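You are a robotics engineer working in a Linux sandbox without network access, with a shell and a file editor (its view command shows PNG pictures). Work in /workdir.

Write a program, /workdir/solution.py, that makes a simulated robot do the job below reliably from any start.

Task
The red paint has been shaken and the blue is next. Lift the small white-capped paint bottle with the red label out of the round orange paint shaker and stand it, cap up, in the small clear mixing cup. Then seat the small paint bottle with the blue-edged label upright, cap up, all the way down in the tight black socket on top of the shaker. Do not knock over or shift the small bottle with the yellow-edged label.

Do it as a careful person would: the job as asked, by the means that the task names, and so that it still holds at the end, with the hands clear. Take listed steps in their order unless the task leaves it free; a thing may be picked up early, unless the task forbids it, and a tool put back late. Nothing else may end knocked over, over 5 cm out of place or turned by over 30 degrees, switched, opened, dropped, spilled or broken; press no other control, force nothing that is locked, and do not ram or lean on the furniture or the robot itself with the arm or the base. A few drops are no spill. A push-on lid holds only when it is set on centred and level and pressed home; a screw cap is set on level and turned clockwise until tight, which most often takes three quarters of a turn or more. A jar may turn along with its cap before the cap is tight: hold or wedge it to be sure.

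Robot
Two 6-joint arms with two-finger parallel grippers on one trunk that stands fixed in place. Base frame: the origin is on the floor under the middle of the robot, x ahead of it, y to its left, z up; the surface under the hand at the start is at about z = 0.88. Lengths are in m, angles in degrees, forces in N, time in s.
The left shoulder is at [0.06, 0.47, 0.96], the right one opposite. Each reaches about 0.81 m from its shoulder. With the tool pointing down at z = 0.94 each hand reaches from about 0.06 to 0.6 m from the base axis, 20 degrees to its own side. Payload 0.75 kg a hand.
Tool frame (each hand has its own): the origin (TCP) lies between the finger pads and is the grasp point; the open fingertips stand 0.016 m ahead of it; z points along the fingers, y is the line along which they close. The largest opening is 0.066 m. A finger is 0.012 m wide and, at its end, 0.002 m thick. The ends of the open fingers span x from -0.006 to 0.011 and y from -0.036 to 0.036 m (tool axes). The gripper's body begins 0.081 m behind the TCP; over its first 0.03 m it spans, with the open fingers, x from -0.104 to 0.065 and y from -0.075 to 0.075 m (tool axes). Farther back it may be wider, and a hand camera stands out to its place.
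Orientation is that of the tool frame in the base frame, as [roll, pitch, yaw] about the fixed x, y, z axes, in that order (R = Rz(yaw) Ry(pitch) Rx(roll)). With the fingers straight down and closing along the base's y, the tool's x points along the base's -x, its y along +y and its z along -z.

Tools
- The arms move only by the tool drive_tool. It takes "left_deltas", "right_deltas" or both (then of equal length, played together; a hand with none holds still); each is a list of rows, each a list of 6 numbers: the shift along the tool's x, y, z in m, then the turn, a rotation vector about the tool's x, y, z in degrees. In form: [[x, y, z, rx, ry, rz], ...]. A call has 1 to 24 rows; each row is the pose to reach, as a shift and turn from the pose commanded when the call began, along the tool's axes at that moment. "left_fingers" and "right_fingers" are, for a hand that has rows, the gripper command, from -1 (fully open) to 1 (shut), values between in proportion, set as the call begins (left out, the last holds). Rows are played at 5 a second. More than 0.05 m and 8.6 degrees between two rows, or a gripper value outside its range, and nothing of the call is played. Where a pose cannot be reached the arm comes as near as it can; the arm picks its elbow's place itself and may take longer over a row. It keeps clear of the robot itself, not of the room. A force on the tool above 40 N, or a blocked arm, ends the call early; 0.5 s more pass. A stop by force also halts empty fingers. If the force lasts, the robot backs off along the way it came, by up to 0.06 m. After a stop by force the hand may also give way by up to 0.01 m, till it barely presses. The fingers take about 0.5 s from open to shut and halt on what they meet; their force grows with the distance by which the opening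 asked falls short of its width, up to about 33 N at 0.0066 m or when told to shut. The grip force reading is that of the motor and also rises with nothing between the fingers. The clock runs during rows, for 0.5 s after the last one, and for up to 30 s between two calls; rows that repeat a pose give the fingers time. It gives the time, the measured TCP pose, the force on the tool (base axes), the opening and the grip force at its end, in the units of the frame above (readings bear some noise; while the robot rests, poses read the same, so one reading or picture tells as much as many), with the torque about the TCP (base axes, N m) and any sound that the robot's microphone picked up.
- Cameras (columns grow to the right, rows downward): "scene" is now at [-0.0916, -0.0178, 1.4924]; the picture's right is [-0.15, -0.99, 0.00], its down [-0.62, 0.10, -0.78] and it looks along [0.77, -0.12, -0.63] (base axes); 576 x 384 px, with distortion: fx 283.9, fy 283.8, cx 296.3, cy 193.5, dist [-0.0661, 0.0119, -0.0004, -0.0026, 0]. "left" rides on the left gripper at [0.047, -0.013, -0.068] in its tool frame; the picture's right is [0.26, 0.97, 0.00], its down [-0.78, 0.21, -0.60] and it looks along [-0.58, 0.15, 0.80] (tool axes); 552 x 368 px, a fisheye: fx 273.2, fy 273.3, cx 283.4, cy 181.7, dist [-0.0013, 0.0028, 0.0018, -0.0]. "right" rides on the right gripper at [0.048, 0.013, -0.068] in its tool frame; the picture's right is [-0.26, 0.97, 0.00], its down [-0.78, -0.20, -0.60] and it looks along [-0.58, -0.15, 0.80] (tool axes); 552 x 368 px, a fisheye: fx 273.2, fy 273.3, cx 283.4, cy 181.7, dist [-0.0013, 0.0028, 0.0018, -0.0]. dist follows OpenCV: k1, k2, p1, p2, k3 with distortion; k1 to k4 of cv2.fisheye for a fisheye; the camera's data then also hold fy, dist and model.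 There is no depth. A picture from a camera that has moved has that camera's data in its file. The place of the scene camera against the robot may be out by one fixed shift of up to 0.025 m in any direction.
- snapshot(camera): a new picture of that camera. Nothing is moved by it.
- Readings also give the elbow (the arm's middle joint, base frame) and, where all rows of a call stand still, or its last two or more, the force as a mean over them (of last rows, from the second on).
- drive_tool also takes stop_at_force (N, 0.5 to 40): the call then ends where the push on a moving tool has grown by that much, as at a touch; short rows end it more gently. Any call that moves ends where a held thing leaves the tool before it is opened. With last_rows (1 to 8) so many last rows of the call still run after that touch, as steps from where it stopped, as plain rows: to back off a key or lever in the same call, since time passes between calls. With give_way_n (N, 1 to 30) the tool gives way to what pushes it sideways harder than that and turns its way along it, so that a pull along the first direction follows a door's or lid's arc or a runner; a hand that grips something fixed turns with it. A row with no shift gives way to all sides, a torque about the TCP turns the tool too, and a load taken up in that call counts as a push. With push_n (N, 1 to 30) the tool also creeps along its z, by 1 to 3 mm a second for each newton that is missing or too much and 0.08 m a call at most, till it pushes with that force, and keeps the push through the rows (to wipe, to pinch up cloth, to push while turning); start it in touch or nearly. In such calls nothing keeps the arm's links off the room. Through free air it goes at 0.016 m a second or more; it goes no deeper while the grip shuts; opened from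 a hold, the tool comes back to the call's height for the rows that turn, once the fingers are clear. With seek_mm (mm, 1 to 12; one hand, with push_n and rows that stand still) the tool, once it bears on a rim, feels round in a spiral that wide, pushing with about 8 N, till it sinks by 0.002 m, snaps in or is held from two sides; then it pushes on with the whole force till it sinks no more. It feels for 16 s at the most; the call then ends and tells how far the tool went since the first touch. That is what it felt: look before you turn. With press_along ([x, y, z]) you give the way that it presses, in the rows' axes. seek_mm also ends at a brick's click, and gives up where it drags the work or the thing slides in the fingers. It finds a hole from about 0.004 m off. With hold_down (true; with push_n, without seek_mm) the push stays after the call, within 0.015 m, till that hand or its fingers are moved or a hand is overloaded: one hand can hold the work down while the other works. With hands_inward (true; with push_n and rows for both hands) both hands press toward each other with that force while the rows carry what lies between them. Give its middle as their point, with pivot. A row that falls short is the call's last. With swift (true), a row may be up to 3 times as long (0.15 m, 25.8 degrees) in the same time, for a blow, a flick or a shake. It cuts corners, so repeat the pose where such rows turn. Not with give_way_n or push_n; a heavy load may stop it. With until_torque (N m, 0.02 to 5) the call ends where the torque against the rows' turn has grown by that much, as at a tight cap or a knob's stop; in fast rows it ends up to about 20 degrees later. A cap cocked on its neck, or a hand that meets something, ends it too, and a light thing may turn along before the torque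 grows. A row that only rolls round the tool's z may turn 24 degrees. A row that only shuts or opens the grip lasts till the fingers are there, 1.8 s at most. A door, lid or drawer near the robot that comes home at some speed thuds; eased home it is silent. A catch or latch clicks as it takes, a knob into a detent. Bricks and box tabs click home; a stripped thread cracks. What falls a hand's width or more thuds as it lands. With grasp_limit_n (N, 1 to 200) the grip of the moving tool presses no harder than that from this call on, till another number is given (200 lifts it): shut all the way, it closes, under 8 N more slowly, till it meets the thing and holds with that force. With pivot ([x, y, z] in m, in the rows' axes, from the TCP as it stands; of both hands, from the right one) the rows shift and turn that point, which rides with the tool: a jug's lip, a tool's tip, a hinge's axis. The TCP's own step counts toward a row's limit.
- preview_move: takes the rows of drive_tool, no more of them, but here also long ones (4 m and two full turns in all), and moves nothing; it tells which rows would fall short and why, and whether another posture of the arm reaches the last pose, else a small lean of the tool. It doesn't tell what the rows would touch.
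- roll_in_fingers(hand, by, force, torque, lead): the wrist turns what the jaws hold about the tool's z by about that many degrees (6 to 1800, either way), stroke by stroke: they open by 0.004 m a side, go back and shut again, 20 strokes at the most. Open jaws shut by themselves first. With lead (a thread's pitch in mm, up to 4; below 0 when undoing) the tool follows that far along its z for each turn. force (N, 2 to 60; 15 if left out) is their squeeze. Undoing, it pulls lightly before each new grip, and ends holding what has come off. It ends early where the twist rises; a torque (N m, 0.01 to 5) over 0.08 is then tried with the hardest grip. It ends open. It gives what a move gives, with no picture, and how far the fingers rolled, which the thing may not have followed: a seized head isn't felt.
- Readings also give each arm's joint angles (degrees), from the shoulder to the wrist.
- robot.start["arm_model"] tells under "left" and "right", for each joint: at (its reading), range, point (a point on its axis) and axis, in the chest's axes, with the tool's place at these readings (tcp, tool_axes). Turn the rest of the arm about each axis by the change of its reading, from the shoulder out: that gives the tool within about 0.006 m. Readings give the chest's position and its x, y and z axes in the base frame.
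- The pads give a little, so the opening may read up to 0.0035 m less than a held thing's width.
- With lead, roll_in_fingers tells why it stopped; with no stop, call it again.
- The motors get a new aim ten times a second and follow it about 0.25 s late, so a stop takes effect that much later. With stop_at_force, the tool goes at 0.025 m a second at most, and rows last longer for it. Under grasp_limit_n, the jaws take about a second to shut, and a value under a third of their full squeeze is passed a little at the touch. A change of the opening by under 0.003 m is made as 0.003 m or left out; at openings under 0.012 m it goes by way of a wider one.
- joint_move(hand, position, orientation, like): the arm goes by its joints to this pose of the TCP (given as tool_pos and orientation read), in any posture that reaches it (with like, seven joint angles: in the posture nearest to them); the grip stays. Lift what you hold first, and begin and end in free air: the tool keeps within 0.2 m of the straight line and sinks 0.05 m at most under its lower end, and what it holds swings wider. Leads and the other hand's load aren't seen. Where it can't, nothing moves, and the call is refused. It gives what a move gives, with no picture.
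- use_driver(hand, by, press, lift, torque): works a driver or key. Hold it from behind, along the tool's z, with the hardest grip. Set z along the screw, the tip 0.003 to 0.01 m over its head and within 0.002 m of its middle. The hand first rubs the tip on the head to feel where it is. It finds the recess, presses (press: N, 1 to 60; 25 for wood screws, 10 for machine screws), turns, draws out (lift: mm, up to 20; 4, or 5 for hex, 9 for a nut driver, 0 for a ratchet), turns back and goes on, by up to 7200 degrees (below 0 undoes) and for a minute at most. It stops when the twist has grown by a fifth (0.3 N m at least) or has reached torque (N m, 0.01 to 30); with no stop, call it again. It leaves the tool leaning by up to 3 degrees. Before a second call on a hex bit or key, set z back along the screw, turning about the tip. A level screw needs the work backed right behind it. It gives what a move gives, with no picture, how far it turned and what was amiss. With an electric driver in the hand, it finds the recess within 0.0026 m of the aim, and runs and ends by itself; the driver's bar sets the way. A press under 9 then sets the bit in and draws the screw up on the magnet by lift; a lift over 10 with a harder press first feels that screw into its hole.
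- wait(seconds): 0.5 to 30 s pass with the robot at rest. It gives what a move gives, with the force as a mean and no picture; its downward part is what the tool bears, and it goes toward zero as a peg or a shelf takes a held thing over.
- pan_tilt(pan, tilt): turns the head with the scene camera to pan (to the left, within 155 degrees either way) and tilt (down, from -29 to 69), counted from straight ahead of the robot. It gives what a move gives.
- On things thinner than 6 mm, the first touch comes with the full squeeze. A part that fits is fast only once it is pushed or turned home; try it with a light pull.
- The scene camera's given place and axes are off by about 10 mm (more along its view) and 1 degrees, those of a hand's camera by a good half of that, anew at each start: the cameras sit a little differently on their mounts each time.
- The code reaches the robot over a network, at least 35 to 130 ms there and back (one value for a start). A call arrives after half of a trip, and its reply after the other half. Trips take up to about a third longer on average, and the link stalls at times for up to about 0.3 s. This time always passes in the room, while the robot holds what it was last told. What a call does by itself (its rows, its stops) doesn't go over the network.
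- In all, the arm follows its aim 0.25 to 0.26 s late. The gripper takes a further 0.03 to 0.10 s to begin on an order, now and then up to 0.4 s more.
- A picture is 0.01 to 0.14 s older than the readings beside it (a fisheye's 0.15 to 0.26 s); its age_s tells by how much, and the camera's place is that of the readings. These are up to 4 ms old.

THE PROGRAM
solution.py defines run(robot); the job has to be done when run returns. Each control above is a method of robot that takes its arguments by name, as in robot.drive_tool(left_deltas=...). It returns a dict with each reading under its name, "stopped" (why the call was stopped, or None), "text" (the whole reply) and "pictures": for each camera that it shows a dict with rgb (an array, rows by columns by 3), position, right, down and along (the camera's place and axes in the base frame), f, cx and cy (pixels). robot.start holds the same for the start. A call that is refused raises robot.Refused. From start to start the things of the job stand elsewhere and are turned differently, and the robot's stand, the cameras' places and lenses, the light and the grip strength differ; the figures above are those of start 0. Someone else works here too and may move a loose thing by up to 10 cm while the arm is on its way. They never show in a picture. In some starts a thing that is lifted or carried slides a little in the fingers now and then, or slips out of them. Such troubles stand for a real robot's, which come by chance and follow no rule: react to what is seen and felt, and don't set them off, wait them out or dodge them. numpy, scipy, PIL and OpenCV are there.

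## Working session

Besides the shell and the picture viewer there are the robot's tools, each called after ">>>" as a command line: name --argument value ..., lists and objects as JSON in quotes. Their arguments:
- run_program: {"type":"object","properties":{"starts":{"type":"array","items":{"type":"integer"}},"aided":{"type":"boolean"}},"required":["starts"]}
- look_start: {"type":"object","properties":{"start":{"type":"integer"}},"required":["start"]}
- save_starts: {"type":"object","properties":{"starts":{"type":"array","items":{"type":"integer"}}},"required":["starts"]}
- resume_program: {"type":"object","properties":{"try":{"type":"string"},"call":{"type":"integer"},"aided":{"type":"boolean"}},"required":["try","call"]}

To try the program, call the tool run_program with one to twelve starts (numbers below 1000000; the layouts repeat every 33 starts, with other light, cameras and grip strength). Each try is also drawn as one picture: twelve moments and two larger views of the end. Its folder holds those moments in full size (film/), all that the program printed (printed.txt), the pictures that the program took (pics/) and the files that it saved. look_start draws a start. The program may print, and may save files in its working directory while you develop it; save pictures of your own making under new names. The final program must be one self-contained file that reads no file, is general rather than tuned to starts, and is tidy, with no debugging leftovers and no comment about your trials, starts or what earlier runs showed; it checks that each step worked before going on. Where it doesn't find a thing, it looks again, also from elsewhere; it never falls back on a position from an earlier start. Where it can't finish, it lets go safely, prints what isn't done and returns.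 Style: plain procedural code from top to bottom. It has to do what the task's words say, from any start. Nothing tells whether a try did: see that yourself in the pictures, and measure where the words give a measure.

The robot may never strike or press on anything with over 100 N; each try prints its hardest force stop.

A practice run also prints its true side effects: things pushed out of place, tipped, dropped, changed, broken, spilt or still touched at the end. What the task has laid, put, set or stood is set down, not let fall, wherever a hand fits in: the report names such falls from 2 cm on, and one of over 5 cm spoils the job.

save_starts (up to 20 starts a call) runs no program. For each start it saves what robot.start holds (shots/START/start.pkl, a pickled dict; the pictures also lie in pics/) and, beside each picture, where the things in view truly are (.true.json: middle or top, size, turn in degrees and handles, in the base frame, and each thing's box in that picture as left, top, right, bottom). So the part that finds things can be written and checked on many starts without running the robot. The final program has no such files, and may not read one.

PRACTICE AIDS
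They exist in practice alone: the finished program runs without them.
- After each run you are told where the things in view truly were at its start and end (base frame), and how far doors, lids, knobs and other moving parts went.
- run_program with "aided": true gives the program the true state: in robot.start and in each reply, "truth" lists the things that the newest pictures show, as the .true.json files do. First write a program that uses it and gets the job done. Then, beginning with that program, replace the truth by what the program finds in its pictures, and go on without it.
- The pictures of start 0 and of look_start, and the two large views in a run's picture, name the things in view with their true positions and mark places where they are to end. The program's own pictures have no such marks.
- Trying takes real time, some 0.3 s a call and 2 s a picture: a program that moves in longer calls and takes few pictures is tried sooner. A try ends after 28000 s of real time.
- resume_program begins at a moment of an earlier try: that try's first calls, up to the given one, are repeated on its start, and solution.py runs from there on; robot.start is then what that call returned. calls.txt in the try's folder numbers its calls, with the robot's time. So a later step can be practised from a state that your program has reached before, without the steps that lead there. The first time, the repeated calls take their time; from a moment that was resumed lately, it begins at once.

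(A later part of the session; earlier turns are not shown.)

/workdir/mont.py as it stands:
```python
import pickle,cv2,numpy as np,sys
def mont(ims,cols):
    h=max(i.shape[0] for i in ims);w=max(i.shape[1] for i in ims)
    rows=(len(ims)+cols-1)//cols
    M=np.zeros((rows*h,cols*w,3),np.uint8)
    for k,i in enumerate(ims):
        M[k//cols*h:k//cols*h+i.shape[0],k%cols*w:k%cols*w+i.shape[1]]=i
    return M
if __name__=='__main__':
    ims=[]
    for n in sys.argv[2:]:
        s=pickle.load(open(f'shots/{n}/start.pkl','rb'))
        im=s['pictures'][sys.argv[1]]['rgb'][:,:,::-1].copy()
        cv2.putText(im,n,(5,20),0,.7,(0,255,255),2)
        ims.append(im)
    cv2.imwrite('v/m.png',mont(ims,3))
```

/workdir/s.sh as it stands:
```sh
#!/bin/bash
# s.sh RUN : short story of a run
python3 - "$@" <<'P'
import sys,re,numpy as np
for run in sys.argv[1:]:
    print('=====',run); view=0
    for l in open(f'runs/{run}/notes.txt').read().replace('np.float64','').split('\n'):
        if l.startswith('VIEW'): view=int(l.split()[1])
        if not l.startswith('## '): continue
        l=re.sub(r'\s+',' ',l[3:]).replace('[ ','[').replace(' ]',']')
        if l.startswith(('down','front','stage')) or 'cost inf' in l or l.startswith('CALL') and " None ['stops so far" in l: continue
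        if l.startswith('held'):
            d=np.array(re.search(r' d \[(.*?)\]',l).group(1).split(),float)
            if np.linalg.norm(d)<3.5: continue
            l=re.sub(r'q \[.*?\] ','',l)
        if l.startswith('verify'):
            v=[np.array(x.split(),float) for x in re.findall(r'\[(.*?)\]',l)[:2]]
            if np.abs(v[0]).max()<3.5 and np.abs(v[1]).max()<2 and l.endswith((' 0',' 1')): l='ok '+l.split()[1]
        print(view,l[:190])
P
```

>>> run_program --starts '[63,100,101,115,123,124,129]'

```text
start 63: the program ran to its end; ended at 186 s after 121 calls; force stops 0; side effects: none; picture: runs/022_start63/film.png
truly, at the start (base frame, m): paint bottle middle [0.58, -0.05, 0.988], turned 90.0 degrees; funnel cup top [0.45, 0.09, 0.884], turned -114.0 degrees; paint bottle middle [0.465, -0.05, 0.917], turned -90.0 degrees; vortex cup top [0.58, -0.05, 0.951], turned -90.0 degrees; paint bottle middle [0.465, -0.11, 0.917], turned -90.0 degrees; paint bottle cap middle [0.465, -0.11, 0.946], turned -90.0 degrees; paint bottle cap middle [0.465, -0.05, 0.946], turned -90.0 degrees; red paint can nozzle middle [0.55, 0.105, 1.07], slid to -0.0 (shut 0.0, open 0.003); mixing cup middle [0.45, 0.09, 0.905], turned -114.0 degrees; primer can nozzle middle [0.55, 0.19, 1.07], slid to -0.0 (shut 0.0, open 0.003); red paint can middle [0.55, 0.105, 0.97], turned -90.0 degrees; spray booth power switch middle [0.513, 0.305, 1.242], turned to -9.0 degrees (shut -9.0, open 9.0); paint bottle cap middle [0.58, -0.05, 1.017], turned 90.0 degrees; primer can middle [0.55, 0.19, 0.97], turned -90.0 degrees; soap mould pattern middle [0.49, -0.2, 0.891], turned -90.0 degrees; paint shaker cup middle [0.58, -0.05, 0.952], slid to -0.0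 (shut 0.0, open 0.004)
truly, at the end (base frame, m): paint bottle middle [0.452, 0.09, 0.921], turned 126.0 degrees; funnel cup top [0.45, 0.09, 0.884], turned -114.0 degrees; paint bottle middle [0.58, -0.05, 0.988], turned -73.0 degrees; vortex cup top [0.58, -0.05, 0.951], turned -90.0 degrees; paint bottle middle [0.465, -0.11, 0.917], turned -90.0 degrees; spray booth power switch middle [0.513, 0.305, 1.242], turned to -9.0 degrees (shut -9.0, open 9.0); vacuum former power switch middle [0.531, -0.33, 0.93], turned to -9.0 degrees (shut -9.0, open 9.0); vacuum former vacuum switch middle [0.531, -0.51, 0.93], turned to -9.0 degrees (shut -9.0, open 9.0); primer can nozzle middle [0.55, 0.19, 1.07], slid to -0.0 (shut 0.0, open 0.003); soap mould pattern middle [0.49, -0.2, 0.891], turned -90.0 degrees; paint bottle cap middle [0.465, -0.11, 0.946], turned -90.0 degrees; vacuum former frame middle [0.625, -0.42, 0.999], slid to -0.0 (shut 0.0, open 0.195); primer can middle [0.55, 0.19, 0.97], turned -90.0 degrees
truly, parts that move: red paint can nozzle slides from 0 (shut) to 3 (open) mm: -0 at the start, -0 to -0 on the way, -0 at the end; primer can nozzle slides from 0 (shut) to 3 (open) mm: -0 at the start, -0 to -0 on the way, -0 at the end; spray booth power switch turns from -9 (shut) to 9 (open) degrees: -9 at the start, -9 to -9 on the way, -9 at the end; paint shaker cup slides from 0 (shut) to 4 (open) mm: -0 at the start, -0 to 1.5 on the way, -0 at the end; vacuum former power switch turns from -9 (shut) to 9 (open) degrees: -9 at the start, -9 to -9 on the way, -9 at the end; vacuum former vacuum switch turns from -9 (shut) to 9 (open) degrees: -9 at the start, -9 to -9 on the way, -9 at the end; vacuum former frame slides from 0 (shut) to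 195 (open) mm: -0 at the start, -0 to -0 on the way, -0 at the end; paint shaker drive slides from -3 (shut) to 3 (open) mm: -0 at the start, -0 to -0 on the way, -0 at the end

start 100: the program ran to its end; ended at 485 s after 303 calls; force stops 0; side effects: none; picture: runs/022_start100/film.png
truly, at the start (base frame, m): paint bottle middle [0.53, -0.1, 0.988], turned 90.0 degrees; funnel cup top [0.393, 0.156, 0.884], turned -86.0 degrees; paint bottle middle [0.415, -0.1, 0.917], turned -90.0 degrees; vortex cup top [0.53, -0.1, 0.951], turned -90.0 degrees; paint bottle middle [0.415, -0.16, 0.917], turned -90.0 degrees; red paint can nozzle middle [0.5, 0.055, 1.07], slid to -0.0 (shut 0.0, open 0.003); paint bottle cap middle [0.415, -0.16, 0.946], turned -90.0 degrees; primer can nozzle middle [0.5, 0.14, 1.07], slid to -0.0 (shut 0.0, open 0.003); paint bottle cap middle [0.415, -0.1, 0.946], turned -90.0 degrees; mixing cup middle [0.393, 0.156, 0.905], turned -86.0 degrees; red paint can middle [0.5, 0.055, 0.97], turned -90.0 degrees; spray booth power switch middle [0.463, 0.255, 1.242], turned to -9.0 degrees (shut -9.0, open 9.0); paint bottle cap middle [0.53, -0.1, 1.017], turned 90.0 degrees; primer can middle [0.5, 0.14, 0.97], turned -90.0 degrees; soap mould pattern middle [0.44, -0.25, 0.891], turned -90.0 degrees; paint shaker cup middle [0.53, -0.1, 0.952], slid to -0.0 (shut 0.0, open 0.004)
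truly, at the end (base frame, m): paint bottle middle [0.395, 0.154, 0.921], turned 101.0 degrees; funnel cup top [0.394, 0.155, 0.884], turned -86.0 degrees; paint bottle middle [0.53, -0.1, 0.988], turned -118.0 degrees; vortex cup top [0.53, -0.1, 0.951], turned -90.0 degrees; paint bottle middle [0.415, -0.16, 0.917], turned -90.0 degrees; spray booth power switch middle [0.463, 0.255, 1.242], turned to -9.0 degrees (shut -9.0, open 9.0); vacuum former power switch middle [0.481, -0.38, 0.93], turned to -9.0 degrees (shut -9.0, open 9.0); paint bottle cap middle [0.395, 0.154, 0.95], turned 101.0 degrees; vacuum former vacuum switch middle [0.481, -0.56, 0.93], turned to -9.0 degrees (shut -9.0, open 9.0); paint bottle cap middle [0.415, -0.16, 0.946], turned -90.0 degrees; soap mould pattern middle [0.44, -0.25, 0.891], turned -90.0 degrees; mixing cup middle [0.394, 0.155, 0.905], turned -86.0 degrees; vacuum former frame middle [0.575, -0.47, 0.999], slid to -0.0 (shut 0.0, open 0.195); primer can nozzle middle [0.5, 0.14, 1.07], slid to -0.0 (shut 0.0, open 0.003); vacuum former clamp ring middle [0.602, -0.498, 1.006], turned to -0.0 degrees (shut 0.0, open 92.0); vacuum former middle [0.62, -0.47, 1.085], turned -90.0 degrees
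truly, parts that move: red paint can nozzle slides from 0 (shut) to 3 (open) mm: -0 at the start, -0 to -0 on the way, -0 at the end; primer can nozzle slides from 0 (shut) to 3 (open) mm: -0 at the start, -0 to -0 on the way, -0 at the end; spray booth power switch turns from -9 (shut) to 9 (open) degrees: -9 at the start, -9 to -9 on the way, -9 at the end; paint shaker cup slides from 0 (shut) to 4 (open) mm: -0 at the start, -0 to 2.7 on the way, -0 at the end; vacuum former power switch turns from -9 (shut) to 9 (open) degrees: -9 at the start, -9 to -9 on the way, -9 at the end; vacuum former vacuum switch turns from -9 (shut) to 9 (open) degrees: -9 at the start, -9 to -9 on the way, -9 at the end; vacuum former frame slides from 0 (shut) to 195 (open) mm: -0 at the start, -0 to -0 on the way, -0 at the end; vacuum former clamp ring turns from 0 (shut) to 92 (open) degrees: -0 at the start, -0 to -0 on the way, -0 at the end
Setback: the red bottle does not show in the fingers
Setback: the red bottle does not show in the fingers

start 101: the program ran to its end; ended at 347 s after 212 calls; force stops 0; side effects: none; picture: runs/022_start101/film.png
truly, at the start (base frame, m): paint bottle middle [0.53, -0.1, 0.988], turned 90.0 degrees; funnel cup top [0.415, 0.154, 0.884], turned -32.0 degrees; paint bottle middle [0.415, -0.1, 0.917], turned -90.0 degrees; vortex cup top [0.53, -0.1, 0.951], turned -90.0 degrees; paint bottle middle [0.415, -0.16, 0.917], turned -90.0 degrees; paint bottle cap middle [0.415, -0.16, 0.946], turned -90.0 degrees; paint bottle cap middle [0.415, -0.1, 0.946], turned -90.0 degrees; primer can nozzle middle [0.5, 0.14, 1.07], slid to -0.0 (shut 0.0, open 0.003); red paint can nozzle middle [0.5, 0.055,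 1.07], slid to -0.0 (shut 0.0, open 0.003); paint bottle cap middle [0.53, -0.1, 1.017], turned 90.0 degrees; mixing cup middle [0.415, 0.154, 0.905], turned -32.0 degrees; primer can middle [0.5, 0.14, 0.97], turned -90.0 degrees; red paint can middle [0.5, 0.055, 0.97], turned -90.0 degrees; soap mould pattern middle [0.44, -0.25, 0.891], turned -90.0 degrees; paint shaker cup middle [0.53, -0.1, 0.952], slid to -0.0 (shut 0.0, open 0.004); paint shaker middle [0.53, -0.1, 0.911], turned -90.0 degrees
truly, at the end (base frame, m): paint bottle middle [0.416, 0.151, 0.921], turned 89.0 degrees; funnel cup top [0.416, 0.154, 0.884], turned -32.0 degrees; paint bottle middle [0.53, -0.1, 0.988], turned -128.0 degrees; vortex cup top [0.53, -0.1, 0.951], turned -90.0 degrees; paint bottle middle [0.415, -0.16, 0.917], turned -90.0 degrees; spray booth power switch middle [0.463, 0.255, 1.242], turned to -9.0 degrees (shut -9.0, open 9.0); vacuum former power switch middle [0.481, -0.38, 0.93], turned to -9.0 degrees (shut -9.0, open 9.0); paint bottle cap middle [0.417, 0.151, 0.95], turned 89.0 degrees; vacuum former vacuum switch middle [0.481, -0.56, 0.93], turned to -9.0 degrees (shut -9.0, open 9.0); paint bottle cap middle [0.415, -0.16, 0.946], turned -90.0 degrees; soap mould pattern middle [0.44, -0.25, 0.891], turned -90.0 degrees; primer can nozzle middle [0.5, 0.14, 1.07], slid to -0.0 (shut 0.0, open 0.003); vacuum former frame middle [0.575, -0.47, 0.999], slid to -0.0 (shut 0.0, open 0.195); mixing cup middle [0.416, 0.154, 0.905], turned -32.0 degrees; vacuum former clamp ring middle [0.602, -0.498, 1.006], turned to -0.0 degrees (shut 0.0, open 92.0); desk sign blank middle [0.59, 0.45, 0.954], turned -90.0 degrees
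truly, parts that move: primer can nozzle slides from 0 (shut) to 3 (open) mm: -0 at the start, -0 to -0 on the way, -0 at the end; red paint can nozzle slides from 0 (shut) to 3 (open) mm: -0 at the start, -0 to -0 on the way, -0 at the end; paint shaker cup slides from 0 (shut) to 4 (open) mm: -0 at the start, -0 to 0.5 on the way, -0 at the end; vacuum former power switch turns from -9 (shut) to 9 (open) degrees: -9 at the start, -9 to -9 on the way, -9 at the end; vacuum former vacuum switch turns from -9 (shut) to 9 (open) degrees: -9 at the start, -9 to -9 on the way, -9 at the end; vacuum former frame slides from 0 (shut) to 195 (open) mm: -0 at the start, -0 to -0 on the way, -0 at the end; vacuum former clamp ring turns from 0 (shut) to 92 (open) degrees: -0 at the start, -0 to -0 on the way, -0 at the end; spray booth power switch turns from -9 (shut) to 9 (open) degrees: -9 at the start, -9 to -9 on the way, -9 at the end
Setback: the red bottle does not show in the fingers

start 115: the program ran to its end; ended at 264 s after 143 calls; force stops 0; side effects: none; picture: runs/022_start115/film.png
truly, at the start (base frame, m): paint bottle middle [0.48, -0.05, 0.988], turned 90.0 degrees; funnel cup top [0.354, 0.206, 0.884], turned 86.0 degrees; paint bottle middle [0.365, -0.05, 0.917], turned -90.0 degrees; vortex cup top [0.48, -0.05, 0.951], turned -90.0 degrees; paint bottle middle [0.365, -0.11, 0.917], turned -90.0 degrees; red paint can nozzle middle [0.45, 0.105, 1.07], slid to -0.0 (shut 0.0, open 0.003); primer can nozzle middle [0.45, 0.19, 1.07], slid to -0.0 (shut 0.0, open 0.003); paint bottle cap middle [0.365, -0.11, 0.946], turned -90.0 degrees; paint bottle cap middle [0.365, -0.05, 0.946], turned -90.0 degrees; red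 paint can middle [0.45, 0.105, 0.97], turned -90.0 degrees; paint bottle cap middle [0.48, -0.05, 1.017], turned 90.0 degrees; primer can middle [0.45, 0.19, 0.97], turned -90.0 degrees; soap mould pattern middle [0.39, -0.2, 0.891], turned -90.0 degrees; mixing cup middle [0.354, 0.206, 0.905], turned 86.0 degrees; spray booth power switch middle [0.412, 0.305, 1.242], turned to -9.0 degrees (shut -9.0, open 9.0); paint shaker cup middle [0.48, -0.05, 0.952], slid to -0.0 (shut 0.0, open 0.004)
truly, at the end (base frame, m): paint bottle middle [0.357, 0.204, 0.921], turned 119.0 degrees; funnel cup top [0.354, 0.206, 0.884], turned 86.0 degrees; paint bottle middle [0.48, -0.05, 0.988], turned -112.0 degrees; vortex cup top [0.48, -0.05, 0.951], turned -90.0 degrees; paint bottle middle [0.365, -0.11, 0.917], turned -90.0 degrees; spray booth power switch middle [0.412, 0.305, 1.242], turned to -9.0 degrees (shut -9.0, open 9.0); paint bottle cap middle [0.357, 0.204, 0.95], turned 119.0 degrees; vacuum former power switch middle [0.431, -0.33, 0.93], turned to -9.0 degrees (shut -9.0, open 9.0); vacuum former vacuum switch middle [0.431, -0.51, 0.93], turned to -9.0 degrees (shut -9.0, open 9.0); primer can nozzle middle [0.45, 0.19, 1.07], slid to -0.0 (shut 0.0, open 0.003); vacuum former frame middle [0.525, -0.42, 0.999], slid to -0.0 (shut 0.0, open 0.195); mixing cup middle [0.354, 0.206, 0.905], turned 86.0 degrees; vacuum former clamp ring middle [0.552, -0.448, 1.006], turned to -0.0 degrees (shut 0.0, open 92.0); primer can middle [0.45, 0.19, 0.97], turned -90.0 degrees; vacuum former middle [0.57, -0.42, 1.085], turned -90.0 degrees; soap mould pattern middle [0.39, -0.2, 0.891], turned -90.0 degrees
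truly, parts that move: red paint can nozzle slides from 0 (shut) to 3 (open) mm: -0 at the start, -0 to -0 on the way, -0 at the end; primer can nozzle slides from 0 (shut) to 3 (open) mm: -0 at the start, -0 to -0 on the way, -0 at the end; spray booth power switch turns from -9 (shut) to 9 (open) degrees: -9 at the start, -9 to -9 on the way, -9 at the end; paint shaker cup slides from 0 (shut) to 4 (open) mm: -0 at the start, -0 to 2.2 on the way, -0 at the end; vacuum former power switch turns from -9 (shut) to 9 (open) degrees: -9 at the start, -9 to -9 on the way, -9 at the end; vacuum former vacuum switch turns from -9 (shut) to 9 (open) degrees: -9 at the start, -9 to -9 on the way, -9 at the end; vacuum former frame slides from 0 (shut) to 195 (open) mm: -0 at the start, -0 to -0 on the way, -0 at the end; vacuum former clamp ring turns from 0 (shut) to 92 (open) degrees: -0 at the start, -0 to -0 on the way, -0 at the end

start 123: the program ran to its end; ended at 302 s after 184 calls; force stops 0; side effects: none; picture: runs/022_start123/film.png
truly, at the start (base frame, m): paint bottle middle [0.53, -0.05, 0.988], turned 90.0 degrees; funnel cup top [0.394, 0.163, 0.884], turned -90.0 degrees; paint bottle middle [0.415, -0.05, 0.917], turned -90.0 degrees; vortex cup top [0.53, -0.05, 0.951], turned -90.0 degrees; paint bottle middle [0.415, -0.11, 0.917], turned -90.0 degrees; paint bottle cap middle [0.415, -0.11, 0.946], turned -90.0 degrees; red paint can nozzle middle [0.5, 0.105, 1.07], slid to -0.0 (shut 0.0, open 0.003); paint bottle cap middle [0.415, -0.05, 0.946], turned -90.0 degrees; primer can nozzle middle [0.5, 0.19, 1.07], slid to -0.0 (shut 0.0, open 0.003); mixing cup middle [0.394, 0.163, 0.905], turned -90.0 degrees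; red paint can middle [0.5, 0.105, 0.97], turned -90.0 degrees; paint bottle cap middle [0.53, -0.05, 1.017], turned 90.0 degrees; primer can middle [0.5, 0.19, 0.97], turned -90.0 degrees; soap mould pattern middle [0.44, -0.2, 0.891], turned -90.0 degrees; paint shaker cup middle [0.53, -0.05, 0.952], slid to -0.0 (shut 0.0, open 0.004); paint shaker middle [0.53, -0.05, 0.911], turned -90.0 degrees
truly, at the end (base frame, m): paint bottle middle [0.397, 0.16, 0.921], turned 116.0 degrees; funnel cup top [0.394, 0.163, 0.884], turned -90.0 degrees; paint bottle middle [0.53, -0.05, 0.988], turned -128.0 degrees; vortex cup top [0.53, -0.05, 0.951], turned -90.0 degrees; paint bottle middle [0.415, -0.11, 0.917], turned -90.0 degrees; spray booth power switch middle [0.463, 0.305, 1.242], turned to -9.0 degrees (shut -9.0, open 9.0); vacuum former power switch middle [0.481, -0.33, 0.93], turned to -9.0 degrees (shut -9.0, open 9.0); vacuum former vacuum switch middle [0.481, -0.51, 0.93], turned to -9.0 degrees (shut -9.0, open 9.0); paint bottle cap middle [0.397, 0.16, 0.95], turned 116.0 degrees; primer can nozzle middle [0.5, 0.19, 1.07], slid to -0.0 (shut 0.0, open 0.003); mixing cup middle [0.394, 0.163, 0.905], turned -90.0 degrees; vacuum former frame middle [0.575, -0.42, 0.999], slid to -0.0 (shut 0.0, open 0.195); primer can middle [0.5, 0.19, 0.97], turned -90.0 degrees; soap mould pattern middle [0.44, -0.2, 0.891], turned -90.0 degrees; paint bottle cap middle [0.415, -0.11, 0.946], turned -90.0 degrees; vacuum former clamp ring middle [0.602, -0.448, 1.006], turned to -0.0 degrees (shut 0.0, open 92.0)
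truly, parts that move: red paint can nozzle slides from 0 (shut) to 3 (open) mm: -0 at the start, -0 to -0 on the way, -0 at the end; primer can nozzle slides from 0 (shut) to 3 (open) mm: -0 at the start, -0 to -0 on the way, -0 at the end; paint shaker cup slides from 0 (shut) to 4 (open) mm: -0 at the start, -0 to 0.8 on the way, -0 at the end; vacuum former power switch turns from -9 (shut) to 9 (open) degrees: -9 at the start, -9 to -9 on the way, -9 at the end; vacuum former vacuum switch turns from -9 (shut) to 9 (open) degrees: -9 at the start, -9 to -9 on the way, -9 at the end; vacuum former frame slides from 0 (shut) to 195 (open) mm: -0 at the start, -0 to -0 on the way, -0 at the end; vacuum former clamp ring turns from 0 (shut) to 92 (open) degrees: -0 at the start, -0 to -0 on the way, -0 at the end; spray booth power switch turns from -9 (shut) to 9 (open) degrees: -9 at the start, -9 to -9 on the way, -9 at the end

start 124: the program ran to its end; ended at 287 s after 174 calls; force stops 0; side effects: none; picture: runs/022_start124/film.png
truly, at the start (base frame, m): paint bottle middle [0.53, -0.05, 0.988], turned 90.0 degrees; funnel cup top [0.402, 0.166, 0.884], turned -8.0 degrees; paint bottle middle [0.415, -0.05, 0.917], turned -90.0 degrees; vortex cup top [0.53, -0.05, 0.951], turned -90.0 degrees; paint bottle middle [0.415, -0.11, 0.917], turned -90.0 degrees; paint bottle cap middle [0.415, -0.11, 0.946], turned -90.0 degrees; red paint can nozzle middle [0.5, 0.105, 1.07], slid to -0.0 (shut 0.0, open 0.003); primer can nozzle middle [0.5, 0.19, 1.07], slid to -0.0 (shut 0.0, open 0.003); paint bottle cap middle [0.415, -0.05, 0.946], turned -90.0 degrees; mixing cup middle [0.402, 0.166, 0.905], turned -8.0 degrees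; red paint can middle [0.5, 0.105, 0.97], turned -90.0 degrees; primer can middle [0.5, 0.19, 0.97], turned -90.0 degrees; paint bottle cap middle [0.53, -0.05, 1.017], turned 90.0 degrees; soap mould pattern middle [0.44, -0.2, 0.891], turned -90.0 degrees; paint shaker cup middle [0.53, -0.05, 0.952], slid to -0.0 (shut 0.0, open 0.004); paint shaker middle [0.53, -0.05, 0.911], turned -90.0 degrees
truly, at the end (base frame, m): paint bottle middle [0.402, 0.165, 0.921], turned 103.0 degrees; funnel cup top [0.402, 0.166, 0.884], turned -8.0 degrees; paint bottle middle [0.53, -0.05, 0.988], turned -53.0 degrees; vortex cup top [0.53, -0.05, 0.951], turned -90.0 degrees; paint bottle middle [0.415, -0.11, 0.917], turned -90.0 degrees; spray booth power switch middle [0.463, 0.305, 1.242], turned to -9.0 degrees (shut -9.0, open 9.0); vacuum former power switch middle [0.481, -0.33, 0.93], turned to -9.0 degrees (shut -9.0, open 9.0); paint bottle cap middle [0.402, 0.165, 0.95], turned 103.0 degrees; vacuum former vacuum switch middle [0.481, -0.51, 0.93], turned to -9.0 degrees (shut -9.0, open 9.0); primer can nozzle middle [0.5, 0.19, 1.07], slid to -0.0 (shut 0.0, open 0.003); mixing cup middle [0.402, 0.166, 0.905], turned -8.0 degrees; vacuum former frame middle [0.575, -0.42, 0.999], slid to -0.0 (shut 0.0, open 0.195); soap mould pattern middle [0.44, -0.2, 0.891], turned -90.0 degrees; primer can middle [0.5, 0.19, 0.97], turned -90.0 degrees; paint bottle cap middle [0.415, -0.11, 0.946], turned -90.0 degrees; vacuum former clamp ring middle [0.602, -0.448, 1.006], turned to -0.0 degrees (shut 0.0, open 92.0)
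truly, parts that move: red paint can nozzle slides from 0 (shut) to 3 (open) mm: -0 at the start, -0 to -0 on the way, -0 at the end; primer can nozzle slides from 0 (shut) to 3 (open) mm: -0 at the start, -0 to -0 on the way, -0 at the end; paint shaker cup slides from 0 (shut) to 4 (open) mm: -0 at the start, -0 to 1.3 on the way, -0 at the end; vacuum former power switch turns from -9 (shut) to 9 (open) degrees: -9 at the start, -9 to -9 on the way, -9 at the end; vacuum former vacuum switch turns from -9 (shut) to 9 (open) degrees: -9 at the start, -9 to -9 on the way, -9 at the end; vacuum former frame slides from 0 (shut) to 195 (open) mm: -0 at the start, -0 to -0 on the way, -0 at the end; vacuum former clamp ring turns from 0 (shut) to 92 (open) degrees: -0 at the start, -0 to -0 on the way, -0 at the end; spray booth power switch turns from -9 (shut) to 9 (open) degrees: -9 at the start, -9 to -9 on the way, -9 at the end

start 129: the program ran to its end; ended at 200 s after 132 calls; force stops 0; side effects: none; picture: runs/022_start129/film.png
truly, at the start (base frame, m): paint bottle middle [0.58, -0.05, 0.988], turned 90.0 degrees; funnel cup top [0.45, 0.09, 0.884], turned -114.0 degrees; paint bottle middle [0.465, -0.05, 0.917], turned -90.0 degrees; vortex cup top [0.58, -0.05, 0.951], turned -90.0 degrees; paint bottle middle [0.465, -0.11, 0.917], turned -90.0 degrees; paint bottle cap middle [0.465, -0.11, 0.946], turned -90.0 degrees; paint bottle cap middle [0.465, -0.05, 0.946], turned -90.0 degrees; red paint can nozzle middle [0.55, 0.105, 1.07], slid to -0.0 (shut 0.0, open 0.003); mixing cup middle [0.45, 0.09, 0.905], turned -114.0 degrees; primer can nozzle middle [0.55, 0.19, 1.07], slid to -0.0 (shut 0.0, open 0.003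); red paint can middle [0.55, 0.105, 0.97], turned -90.0 degrees; spray booth power switch middle [0.513, 0.305, 1.242], turned to -9.0 degrees (shut -9.0, open 9.0); primer can middle [0.55, 0.19, 0.97], turned -90.0 degrees; paint bottle cap middle [0.58, -0.05, 1.017], turned 90.0 degrees; soap mould pattern middle [0.49, -0.2, 0.891], turned -90.0 degrees; paint shaker cup middle [0.58, -0.05, 0.952], slid to -0.0 (shut 0.0, open 0.004)
truly, at the end (base frame, m): paint bottle middle [0.453, 0.091, 0.921], turned 86.0 degrees; funnel cup top [0.45, 0.09, 0.884], turned -114.0 degrees; paint bottle middle [0.58, -0.05, 0.988], turned -72.0 degrees; vortex cup top [0.58, -0.05, 0.951], turned -90.0 degrees; paint bottle middle [0.465, -0.11, 0.917], turned -90.0 degrees; spray booth power switch middle [0.513, 0.305, 1.242], turned to -9.0 degrees (shut -9.0, open 9.0); vacuum former power switch middle [0.531, -0.33, 0.93], turned to -9.0 degrees (shut -9.0, open 9.0); vacuum former vacuum switch middle [0.531, -0.51, 0.93], turned to -9.0 degrees (shut -9.0, open 9.0); primer can nozzle middle [0.55, 0.19, 1.07], slid to -0.0 (shut 0.0, open 0.003); soap mould pattern middle [0.49, -0.2, 0.891], turned -90.0 degrees; paint bottle cap middle [0.465, -0.11, 0.946], turned -90.0 degrees
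truly, parts that move: red paint can nozzle slides from 0 (shut) to 3 (open) mm: -0 at the start, -0 to -0 on the way, -0 at the end; primer can nozzle slides from 0 (shut) to 3 (open) mm: -0 at the start, -0 to -0 on the way, -0 at the end; spray booth power switch turns from -9 (shut) to 9 (open) degrees: -9 at the start, -9 to -9 on the way, -9 at the end; paint shaker cup slides from 0 (shut) to 4 (open) mm: -0 at the start, -0 to 1.4 on the way, -0 at the end; vacuum former power switch turns from -9 (shut) to 9 (open) degrees: -9 at the start, -9 to -9 on the way, -9 at the end; vacuum former vacuum switch turns from -9 (shut) to 9 (open) degrees: -9 at the start, -9 to -9 on the way, -9 at the end; vacuum former frame slides from 0 (shut) to 195 (open) mm: -0 at the start, -0 to -0 on the way, -0 at the end; paint shaker drive slides from -3 (shut) to 3 (open) mm: -0 at the start, -0 to -0 on the way, -0 at the end
```

```bash
cd /workdir && ./s.sh 022_start100 022_start101 022_start115 022_start123 022_start124
```

```text
===== 022_start100
2 scale 1.003
4 plan red right cost 4.5 of 17 10 pitch 58 hang 0.071 swing 0 from [0.529 -0.096 0.951] [0. 0. 1.] to bench [0.43 -0.02 0.88] [0. 0. 1.]
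7 pick red miss [0. -0.4 -1.3] gap 0.0157 shifted [0.3 -0.2 0.5] [0.53 -0.096 0.988]
13 plan red left cost 2.3 of 34 1 pitch 58 hang 0.071 swing 20 from [0.432 -0.018 0.88] [0. 0. 1.] to cup [0.39 0.16 0.88] [0. 0. 1.]
18 pick red miss [-0.4 -0.3 0.] gap 0.0157 shifted [0.4 0.2 0.4] [0.434 -0.02 0.917]
24 grip not seen [(0.5821637426900585), (0.543859649122807), (0.4069767441860465), (0.5193370165745856), (0.3968253968253968)]
25 grip not seen [(0.5617647058823529), (0.5117647058823529), (0.4470588235294118), (0.4797687861271676), (0.3736842105263158)]
25 TROUBLE the red bottle does not show in the fingers
31 grip not seen [(0.55), (0.5058823529411764), (0.46703296703296704), (0.49122807017543857), (0.4124293785310734)]
32 grip not seen [(0.573529411764706), (0.5176470588235295), (0.4644808743169399), (0.5263157894736842), (0.5085714285714286)]
32 TROUBLE the red bottle does not show in the fingers
37 plan red left cost 2.0 of 32 1 pitch 63 hang 0.071 swing 0 from [0.401 0.069 0.88] [0. 0. 1.] to cup [0.39 0.16 0.88] [0. 0. 1.]
38 MOVED can 22 [24. -105. 0.]
40 pick red miss [-0.3 -0.4 1.4] gap 0.0157 shifted [-0.4 0.3 -0.2] [0.401 0.069 0.917]
47 verify red [1.4 -1.2 1.1] [-1.2 0.1] 
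48 verify red [0.3 -0.6 0.8] [0.7 -0.5] 
50 plan blue right cost 1.3 of 28 1 pitch 55 hang 0.071 swing 30 from [0.416 -0.1 0.88] [0. 0. 1.] to shaker [0.53 -0.1 0.95] [0. 0. 1.]
51 MOVED can 24 [3. 17. 0.]
53 pick blue miss [-0.6 0.5 0.5] gap 0.016 shifted [0.3 0.1 0.3] [0.416 -0.1 0.917]
58 verify blue [-0.7 -0.2 1.4] [-0.1 0.2] 
59 verify blue [-0.9 -0.4 0.6] [0.7 0.6] 
===== 022_start101
1 MOVED can 22 [126. 70. 0.]
2 scale 1.1
4 plan red right cost 4.5 of 16 17 pitch 58 hang 0.071 swing 0 from [0.535 -0.097 0.951] [0. 0. 1.] to bench [0.46 -0.02 0.88] [0. 0. 1.]
4 MOVED can 24 [-2. -90. 0.]
7 pick red miss [-0.4 0.2 1.1] gap 0.0156 shifted [-0.3 0.1 0.] [0.536 -0.097 0.988]
11 MOVED can 24 [2. -5. 0.]
13 plan red left cost 3.8 of 31 1 pitch 53 hang 0.071 swing 30 from [0.461 -0.02 0.88] [0. 0. 1.] to cup [0.42 0.15 0.88] [0. 0. 1.]
13 MOVED can 22 [-128. 9. 0.]
18 pick red miss [-0.5 0.5 -1.4] gap 0.0159 shifted [0.3 0.1 -0.1] [0.458 -0.018 0.917]
24 grip not seen [(0.5528248587570622), (0.5170454545454546), (0.45664739884393063), (0.536723163841808), (0.4508670520231214)]
25 grip not seen [(0.5641242937853108), (0.5084745762711864), (0.5084745762711864), (0.43023255813953487), (0.4411764705882353)]
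25 TROUBLE the red bottle does not show in the fingers
31 grip not seen [(0.5641242937853108), (0.5084745762711864), (0.519774011299435), (0.44508670520231214), (0.4269005847953216)]
33 verify red [-1.1 -2.5 1.3] [0.6 -0.1] 
34 verify red [-1.3 0.9 1.4] [-0.4 0.7] 
36 plan blue right cost 1.4 of 29 1 pitch 55 hang 0.071 swing 30 from [0.419 -0.098 0.88] [0. 0. 1.] to shaker [0.53 -0.1 0.95] [0. 0. 1.]
39 pick blue miss [1. -0.2 0.7] gap 0.0159 shifted [-0. 0.2 0.4] [0.419 -0.097 0.917]
44 verify blue [-0.6 -0.1 0.1] [0.3 0.2] 
45 verify blue [-0.4 -0.6 -0.2] [0.1 0.5] 
===== 022_start115
2 scale 0.985
4 plan red left cost 4.3 of 25 7 pitch 42 hang 0.070 swing 10 from [0.477 -0.049 0.951] [0. 0. 1.] to cup [0.35 0.21 0.88] [0. 0. 1.]
9 pick red miss [-0.4 0.1 0.8] gap 0.0159 shifted [-0.2 0.1 -0.2] [0.477 -0.048 0.988]
16 verify red [3.1 -2. 1.5] [-1.6 0.2] 
17 verify red [-0.7 4.5 1.4] [1.9 -4.] 
19 plan blue right cost 0.8 of 34 1 pitch 58 hang 0.071 swing 20 from [0.362 -0.048 0.88] [0. 0. 1.] to shaker [0.48 -0.05 0.95] [0. 0. 1.]
22 pick blue miss [0.4 -0.3 1.] gap 0.0159 shifted [0.3 -0.5 -0.4] [0.362 -0.047 0.917]
27 verify blue [-0.6 -0.7 0.5] [0.4 0.6] 
28 verify blue [-0. -0.2 0.6] [0.2 0.6] 
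===== 022_start123
2 scale 0.985
4 plan red right cost 5.0 of 20 9 pitch 50 hang 0.071 swing 0 from [0.518 -0.043 0.951] [0. 0. 1.] to bench [0.4 0.07 0.88] [0. 0. 1.]
7 pick red miss [-0.1 -0.1 -1.] gap 0.0159 shifted [0.3 -0.2 0.2] [0.52 -0.041 0.988]
8 held [48.7 0.4 63.5] d [5.7 0.4 6.] [49.2 -0.3] world [0.5198 -0.0432 0.9751] [0.6 0.7] 
13 plan red left cost 2.1 of 32 1 pitch 63 hang 0.071 swing 10 from [0.401 0.071 0.88] [0. 0. 1.] to cup [0.38 0.17 0.88] [0. 0. 1.]
18 pick red miss [-0.2 0.3 0.6] gap 0.0156 shifted [0.7 0.3 0.3] [0.411 0.066 0.917]
24 MOVED can 22 [4. -4. 0.]
25 verify red [2.7 -2.3 0.5] [0.3 0.3] 
26 verify red [2.8 -1.6 0.6] [-1.4 2.1] 
28 plan blue right cost 2.9 of 33 1 pitch 50 hang 0.071 swing 30 from [0.413 -0.048 0.88] [0. 0. 1.] to shaker [0.53 -0.05 0.95] [0. 0. 1.]
31 pick blue miss [0.8 0.4 1.5] gap 0.0159 shifted [0.2 -0.7 -0.1] [0.413 -0.048 0.917]
36 verify blue [0.1 -0.6 -0.3] [0.9 0.4] 
37 verify blue [0.4 -0.3 -1.] [0.7 0.8] 
===== 022_start124
2 scale 0.971
4 plan red right cost 5.0 of 16 8 pitch 50 hang 0.071 swing 0 from [0.541 -0.059 0.951] [0. 0. 1.] to bench [0.43 0.04 0.88] [0. 0. 1.]
7 pick red miss [-0.9 -0.4 1.1] gap 0.0159 shifted [0.4 -0.2 -0.8] [0.543 -0.059 0.988]
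8 held [49.4 0.5 63.4] d [7.2 0.2 8.] [49.9 -0.5] world [0.542 -0.0598 0.9734] [0.4 0.1] 
13 plan red left cost 2.1 of 33 1 pitch 60 hang 0.071 swing 10 from [0.432 0.04 0.88] [0. 0. 1.] to cup [0.42 0.16 0.88] [0. 0. 1.]
18 pick red miss [0.7 -0.2 -0.1] gap 0.0159 shifted [0.3 -0.3 0.1] [0.422 0.047 0.917]
19 MOVED cup [2. -1. 0.]
25 verify red [-2.8 -0.4 1.5] [0.9 -0.2] 
26 verify red [-5.8 8.8 1.8] [2.9 -4.8] 
28 plan blue right cost 3.0 of 33 1 pitch 48 hang 0.070 swing -45 from [0.42 -0.05 0.88] [0. 0. 1.] to shaker [0.53 -0.05 0.95] [0. 0. 1.]
31 pick blue miss [-0.2 -0.3 -1.7] gap 0.0159 shifted [0.1 0.4 0.2] [0.42 -0.05 0.917]
36 verify blue [-0.7 -1.5 0.3] [0.3 0.7] 
37 verify blue [-0.8 -1.3 0.6] [0.5 0.9] 
```

```bash
cd /workdir && cat dv.py; python3 dv.py 022_start100 0,0,1104,736,60 2 22 23 24 25 && cp v/m.png v/m1.png && python3 dv.py 022_start101 0,0,1104,736,45 2 1 2 3 4 && cp v/m.png v/m2.png; grep -n "survey\|front" runs/022_start101/notes.txt runs/022_start100/notes.txt | cut -c1-250; sed -n 1,60p runs/022_start101/notes.txt | cut -c1-170 | sed 's/np.float64//g'
```

```text
import sys,cv2
from mont import mont
run=sys.argv[1]; box=[int(x) for x in sys.argv[2].split(',')]; cols=int(sys.argv[3]); ims=[]
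for n in sys.argv[4:]:
    im=cv2.imread(f'runs/{run}/dbg_{int(n):03d}.jpg')[box[1]:box[3],box[0]:box[2]]
    if len(box)>4: im=cv2.resize(im,None,fx=box[4]/100,fy=box[4]/100,interpolation=cv2.INTER_AREA)
    im=im.copy(); cv2.putText(im,n,(4,18),0,.6,(0,255,255),2); ims.append(im)
cv2.imwrite('v/m.png',mont(ims,cols))
runs/022_start101/notes.txt:5:survey can 0.76 True [-0.03  0.16  0.  ]
runs/022_start101/notes.txt:6:survey can 0.72 True [-0.03  0.25  0.  ]
runs/022_start101/notes.txt:7:survey can 0.39 False [-0.285 -0.035  0.   ]
runs/022_start101/notes.txt:8:survey can 0.37 True [-0.07  0.    0.  ]
runs/022_start101/notes.txt:9:survey cup 0.86 True [-0.12  0.26  0.  ]
runs/022_start101/notes.txt:10:survey bottle 0.8 True [-0.115  0.     0.   ]
runs/022_start101/notes.txt:11:survey bottle 0.77 True [-0.115 -0.065  0.   ]
runs/022_start101/notes.txt:12:survey bottle 0.52 False [-0.28  -0.115  0.   ]
runs/022_start101/notes.txt:13:survey bottle 0.52 False [-0.28 -0.05  0.  ]
runs/022_start101/notes.txt:60:## front 0.173 {'shaker': [0.0, 0.0], 'can 24': [-0.025, 0.248], 'red': [0.0, 0.0], 'cup': [-0.116, 0.253], 'blue': [-0.115, 0.0], 'yellow': [-0.115, -0.06], 'can 22': [0.098, 0.23]}
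runs/022_start100/notes.txt:5:survey can 0.82 True [-0.025  0.247  0.   ]
runs/022_start100/notes.txt:6:survey can 0.82 True [-0.025  0.159  0.   ]
runs/022_start100/notes.txt:7:survey can 0.4 True [-0.067 -0.002  0.   ]
runs/022_start100/notes.txt:8:survey can 0.38 False [-0.279 -0.039  0.   ]
runs/022_start100/notes.txt:9:survey cup 0.93 True [-0.136  0.261  0.   ]
runs/022_start100/notes.txt:10:survey bottle 0.88 True [-0.108 -0.062  0.   ]
runs/022_start100/notes.txt:11:survey bottle 0.75 True [-0.108 -0.002  0.   ]
runs/022_start100/notes.txt:12:survey bottle 0.6 True [ 0.108 -0.012  0.   ]
runs/022_start100/notes.txt:13:survey bottle 0.56 False [-0.27  -0.053  0.   ]
runs/022_start100/notes.txt:61:## front 0.178 {'shaker': [0.0, 0.0], 'can 22': [-0.026, 0.248], 'cup': [-0.138, 0.256], 'red': [0.001, -0.0], 'can 24': [-0.026, 0.159], 'yellow': [-0.115, -0.06], 'bottle 30': [-0.115, -0.001]}
travel right [ 0.21  -0.177  1.14 ] lack 0.000 7
travel right [ 0.21 -0.41  1.14] lack 0.000 19
travel left [0.21 0.12 1.14] lack 0.000 7
travel left [0.21 0.41 1.14] lack 0.000 23
survey can 0.76 True [-0.03  0.16  0.  ]
survey can 0.72 True [-0.03  0.25  0.  ]
survey can 0.39 False [-0.285 -0.035  0.   ]
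survey can 0.37 True [-0.07  0.    0.  ]
survey cup 0.86 True [-0.12  0.26  0.  ]
survey bottle 0.8 True [-0.115  0.     0.   ]
survey bottle 0.77 True [-0.115 -0.065  0.   ]
survey bottle 0.52 False [-0.28  -0.115  0.   ]
survey bottle 0.52 False [-0.28 -0.05  0.  ]
travel right [ 0.389 -0.138  1.118] lack 0.000 20
cand shaker 0.0 score 0.99 [ 0.525 -0.119  0.88 ] 0.93 False
absorb shaker chi 1.2 q 0.93 seen 0.90 d 0.32 [ -9.1 -21.   -5.9  -2.1   1.6]
direct red ((0.92), (0.83))
absorb red chi 1.8 q 0.92 seen 0.83 d 0.28 [ 0.9  0.1 -0.4 -1.   0.1]
direct can 22 ((0.86), (0.8))
absorb can 22 chi 12.2 q 0.86 seen 0.80 d 0.38 [ 7.3  0.4  2.3  2.2 -1. ]
direct can 24 None
direct cup ((0.76), (0.8))
cand cup 0.0 score 0.87 [0.42  0.153 0.88 ] 0.84 False
absorb cup chi 1.2 q 0.84 seen 0.78 d 0.41 [ 8.5 -4.6 -1.1  0.5  0.1]
direct bottle 28 ((0.97), (0.88))
absorb bottle 28 chi 0.1 q 0.97 seen 0.88 d 0.27 [-0.1  1.2  0.6 -0.1  0.2]
direct bottle 30 ((0.96), (0.34))
absorb bottle 30 chi 1.7 q 0.96 seen 0.34 d 0.26 [-1.5  5.3  3.3 -0.9  0.2]
VIEW 1 ['bottle 28', 'bottle 30', 'can 22', 'cup', 'red', 'shaker'] off [ 0.3  0.  -0.2  0.9 -1.7 -1.2]
travel right [ 0.339 -0.111  1.072] lack 0.000 12
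direct shaker ((0.96), (0.89))
absorb shaker chi 2.5 q 0.96 seen 0.89 d 0.32 [ 2.1 -0.1  0.6  0.1  1. ]
direct can 24 ((1.0), (0.28))
absorb can 24 chi 0.7 q 1.00 seen 0.28 d 0.40 [ 3.6 -5.8  4.6 -0.3  0.2]
direct red ((0.88), (0.84))
absorb red chi 0.3 q 0.88 seen 0.84 d 0.29 [-0.8 -0.1  0.5 -0.3  0.1]
direct can 22 ((0.89), (0.67))
absorb can 22 chi 31.3 q 0.89 seen 0.67 d 0.35 [-1.9 -4.1  6.5  3.2 -4.5]
absorb can 22 chi 30.7 q 0.89 seen 0.67 d 0.35 [-3.2 -2.2  6.5  3.2 -4.5]
cand can 22 0.0 score 0.97 [0.51  0.062 0.88 ] 0.88 False
absorb can 22 chi 31.4 q 0.88 seen 0.67 d 0.35 [-1.8 -4.1  6.5  3.2 -4.5]
absorb can 22 chi 30.8 q 0.88 seen 0.67 d 0.35 [-3.2 -2.2  6.5  3.2 -4.5]
direct cup ((0.97), (1.0))
absorb cup chi 0.9 q 0.97 seen 1.00 d 0.36 [ 1.3  1.9 -0.3  0.6 -0.2]
direct bottle 28 ((0.88), (1.0))
absorb bottle 28 chi 0.6 q 0.88 seen 1.00 d 0.23 [-0.2 -0.6  1.2 -0.1 -0.1]
direct bottle 30 ((0.91), (1.0))
absorb bottle 30 chi 0.7 q 0.91 seen 1.00 d 0.24 [-1.1  0.4  1.6 -0.3 -0. ]
cand can 22 0.13 score 0.96 [0.509 0.061 0.88 ] 0.89 False
absorb can 22 chi 32.6 q 0.89 seen 0.67 d 0.35 [-2.1 -4.   6.1  3.1 -4.5]
absorb can 22 chi 32.2 q 0.89 seen 0.67 d 0.35 [-3.2 -2.2  6.1  3.1 -4.5]
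cand can 22 0.13 score 0.61 [0.561 0.091 0.88 ] 0.66 False
absorb can 22 chi 109.1 q 0.66 seen 0.61 d 0.41 [57.9 30.4 -0.9  0.6 -0.4]
cand can 22 0.13 score 0.49 [0.63  0.132 0.88 ] 0.72 False
absorb can 22 chi 373.0 q 0.72 seen 0.47 d 0.48 [126.4  69.7  -0.7   0.7  -0. ]
absorb can 22 chi 1.0 q 0.72 seen 0.47 d 0.48 [-0.  -0.5 -0.8  0.7 -0. ]
## MOVED can 22 [126.  70.   0.]
VIEW 2 ['blue', 'can 22', 'can 24', 'cup', 'red', 'shaker', 'yellow'] off [ 0.5  0.1  0.1  0.7 -1.9 -1.3]
## scale 1.1
## front 0.173 {'shaker': [0.0, 0.0], 'can 24': [-0.025, 0.248], 'red': [0.0, 0.0], 'cup': [-0.116, 0.253], 'blue': [-0.115, 0.0], 'yellow': [-0.115, -0.06], 'can 22': [0
```

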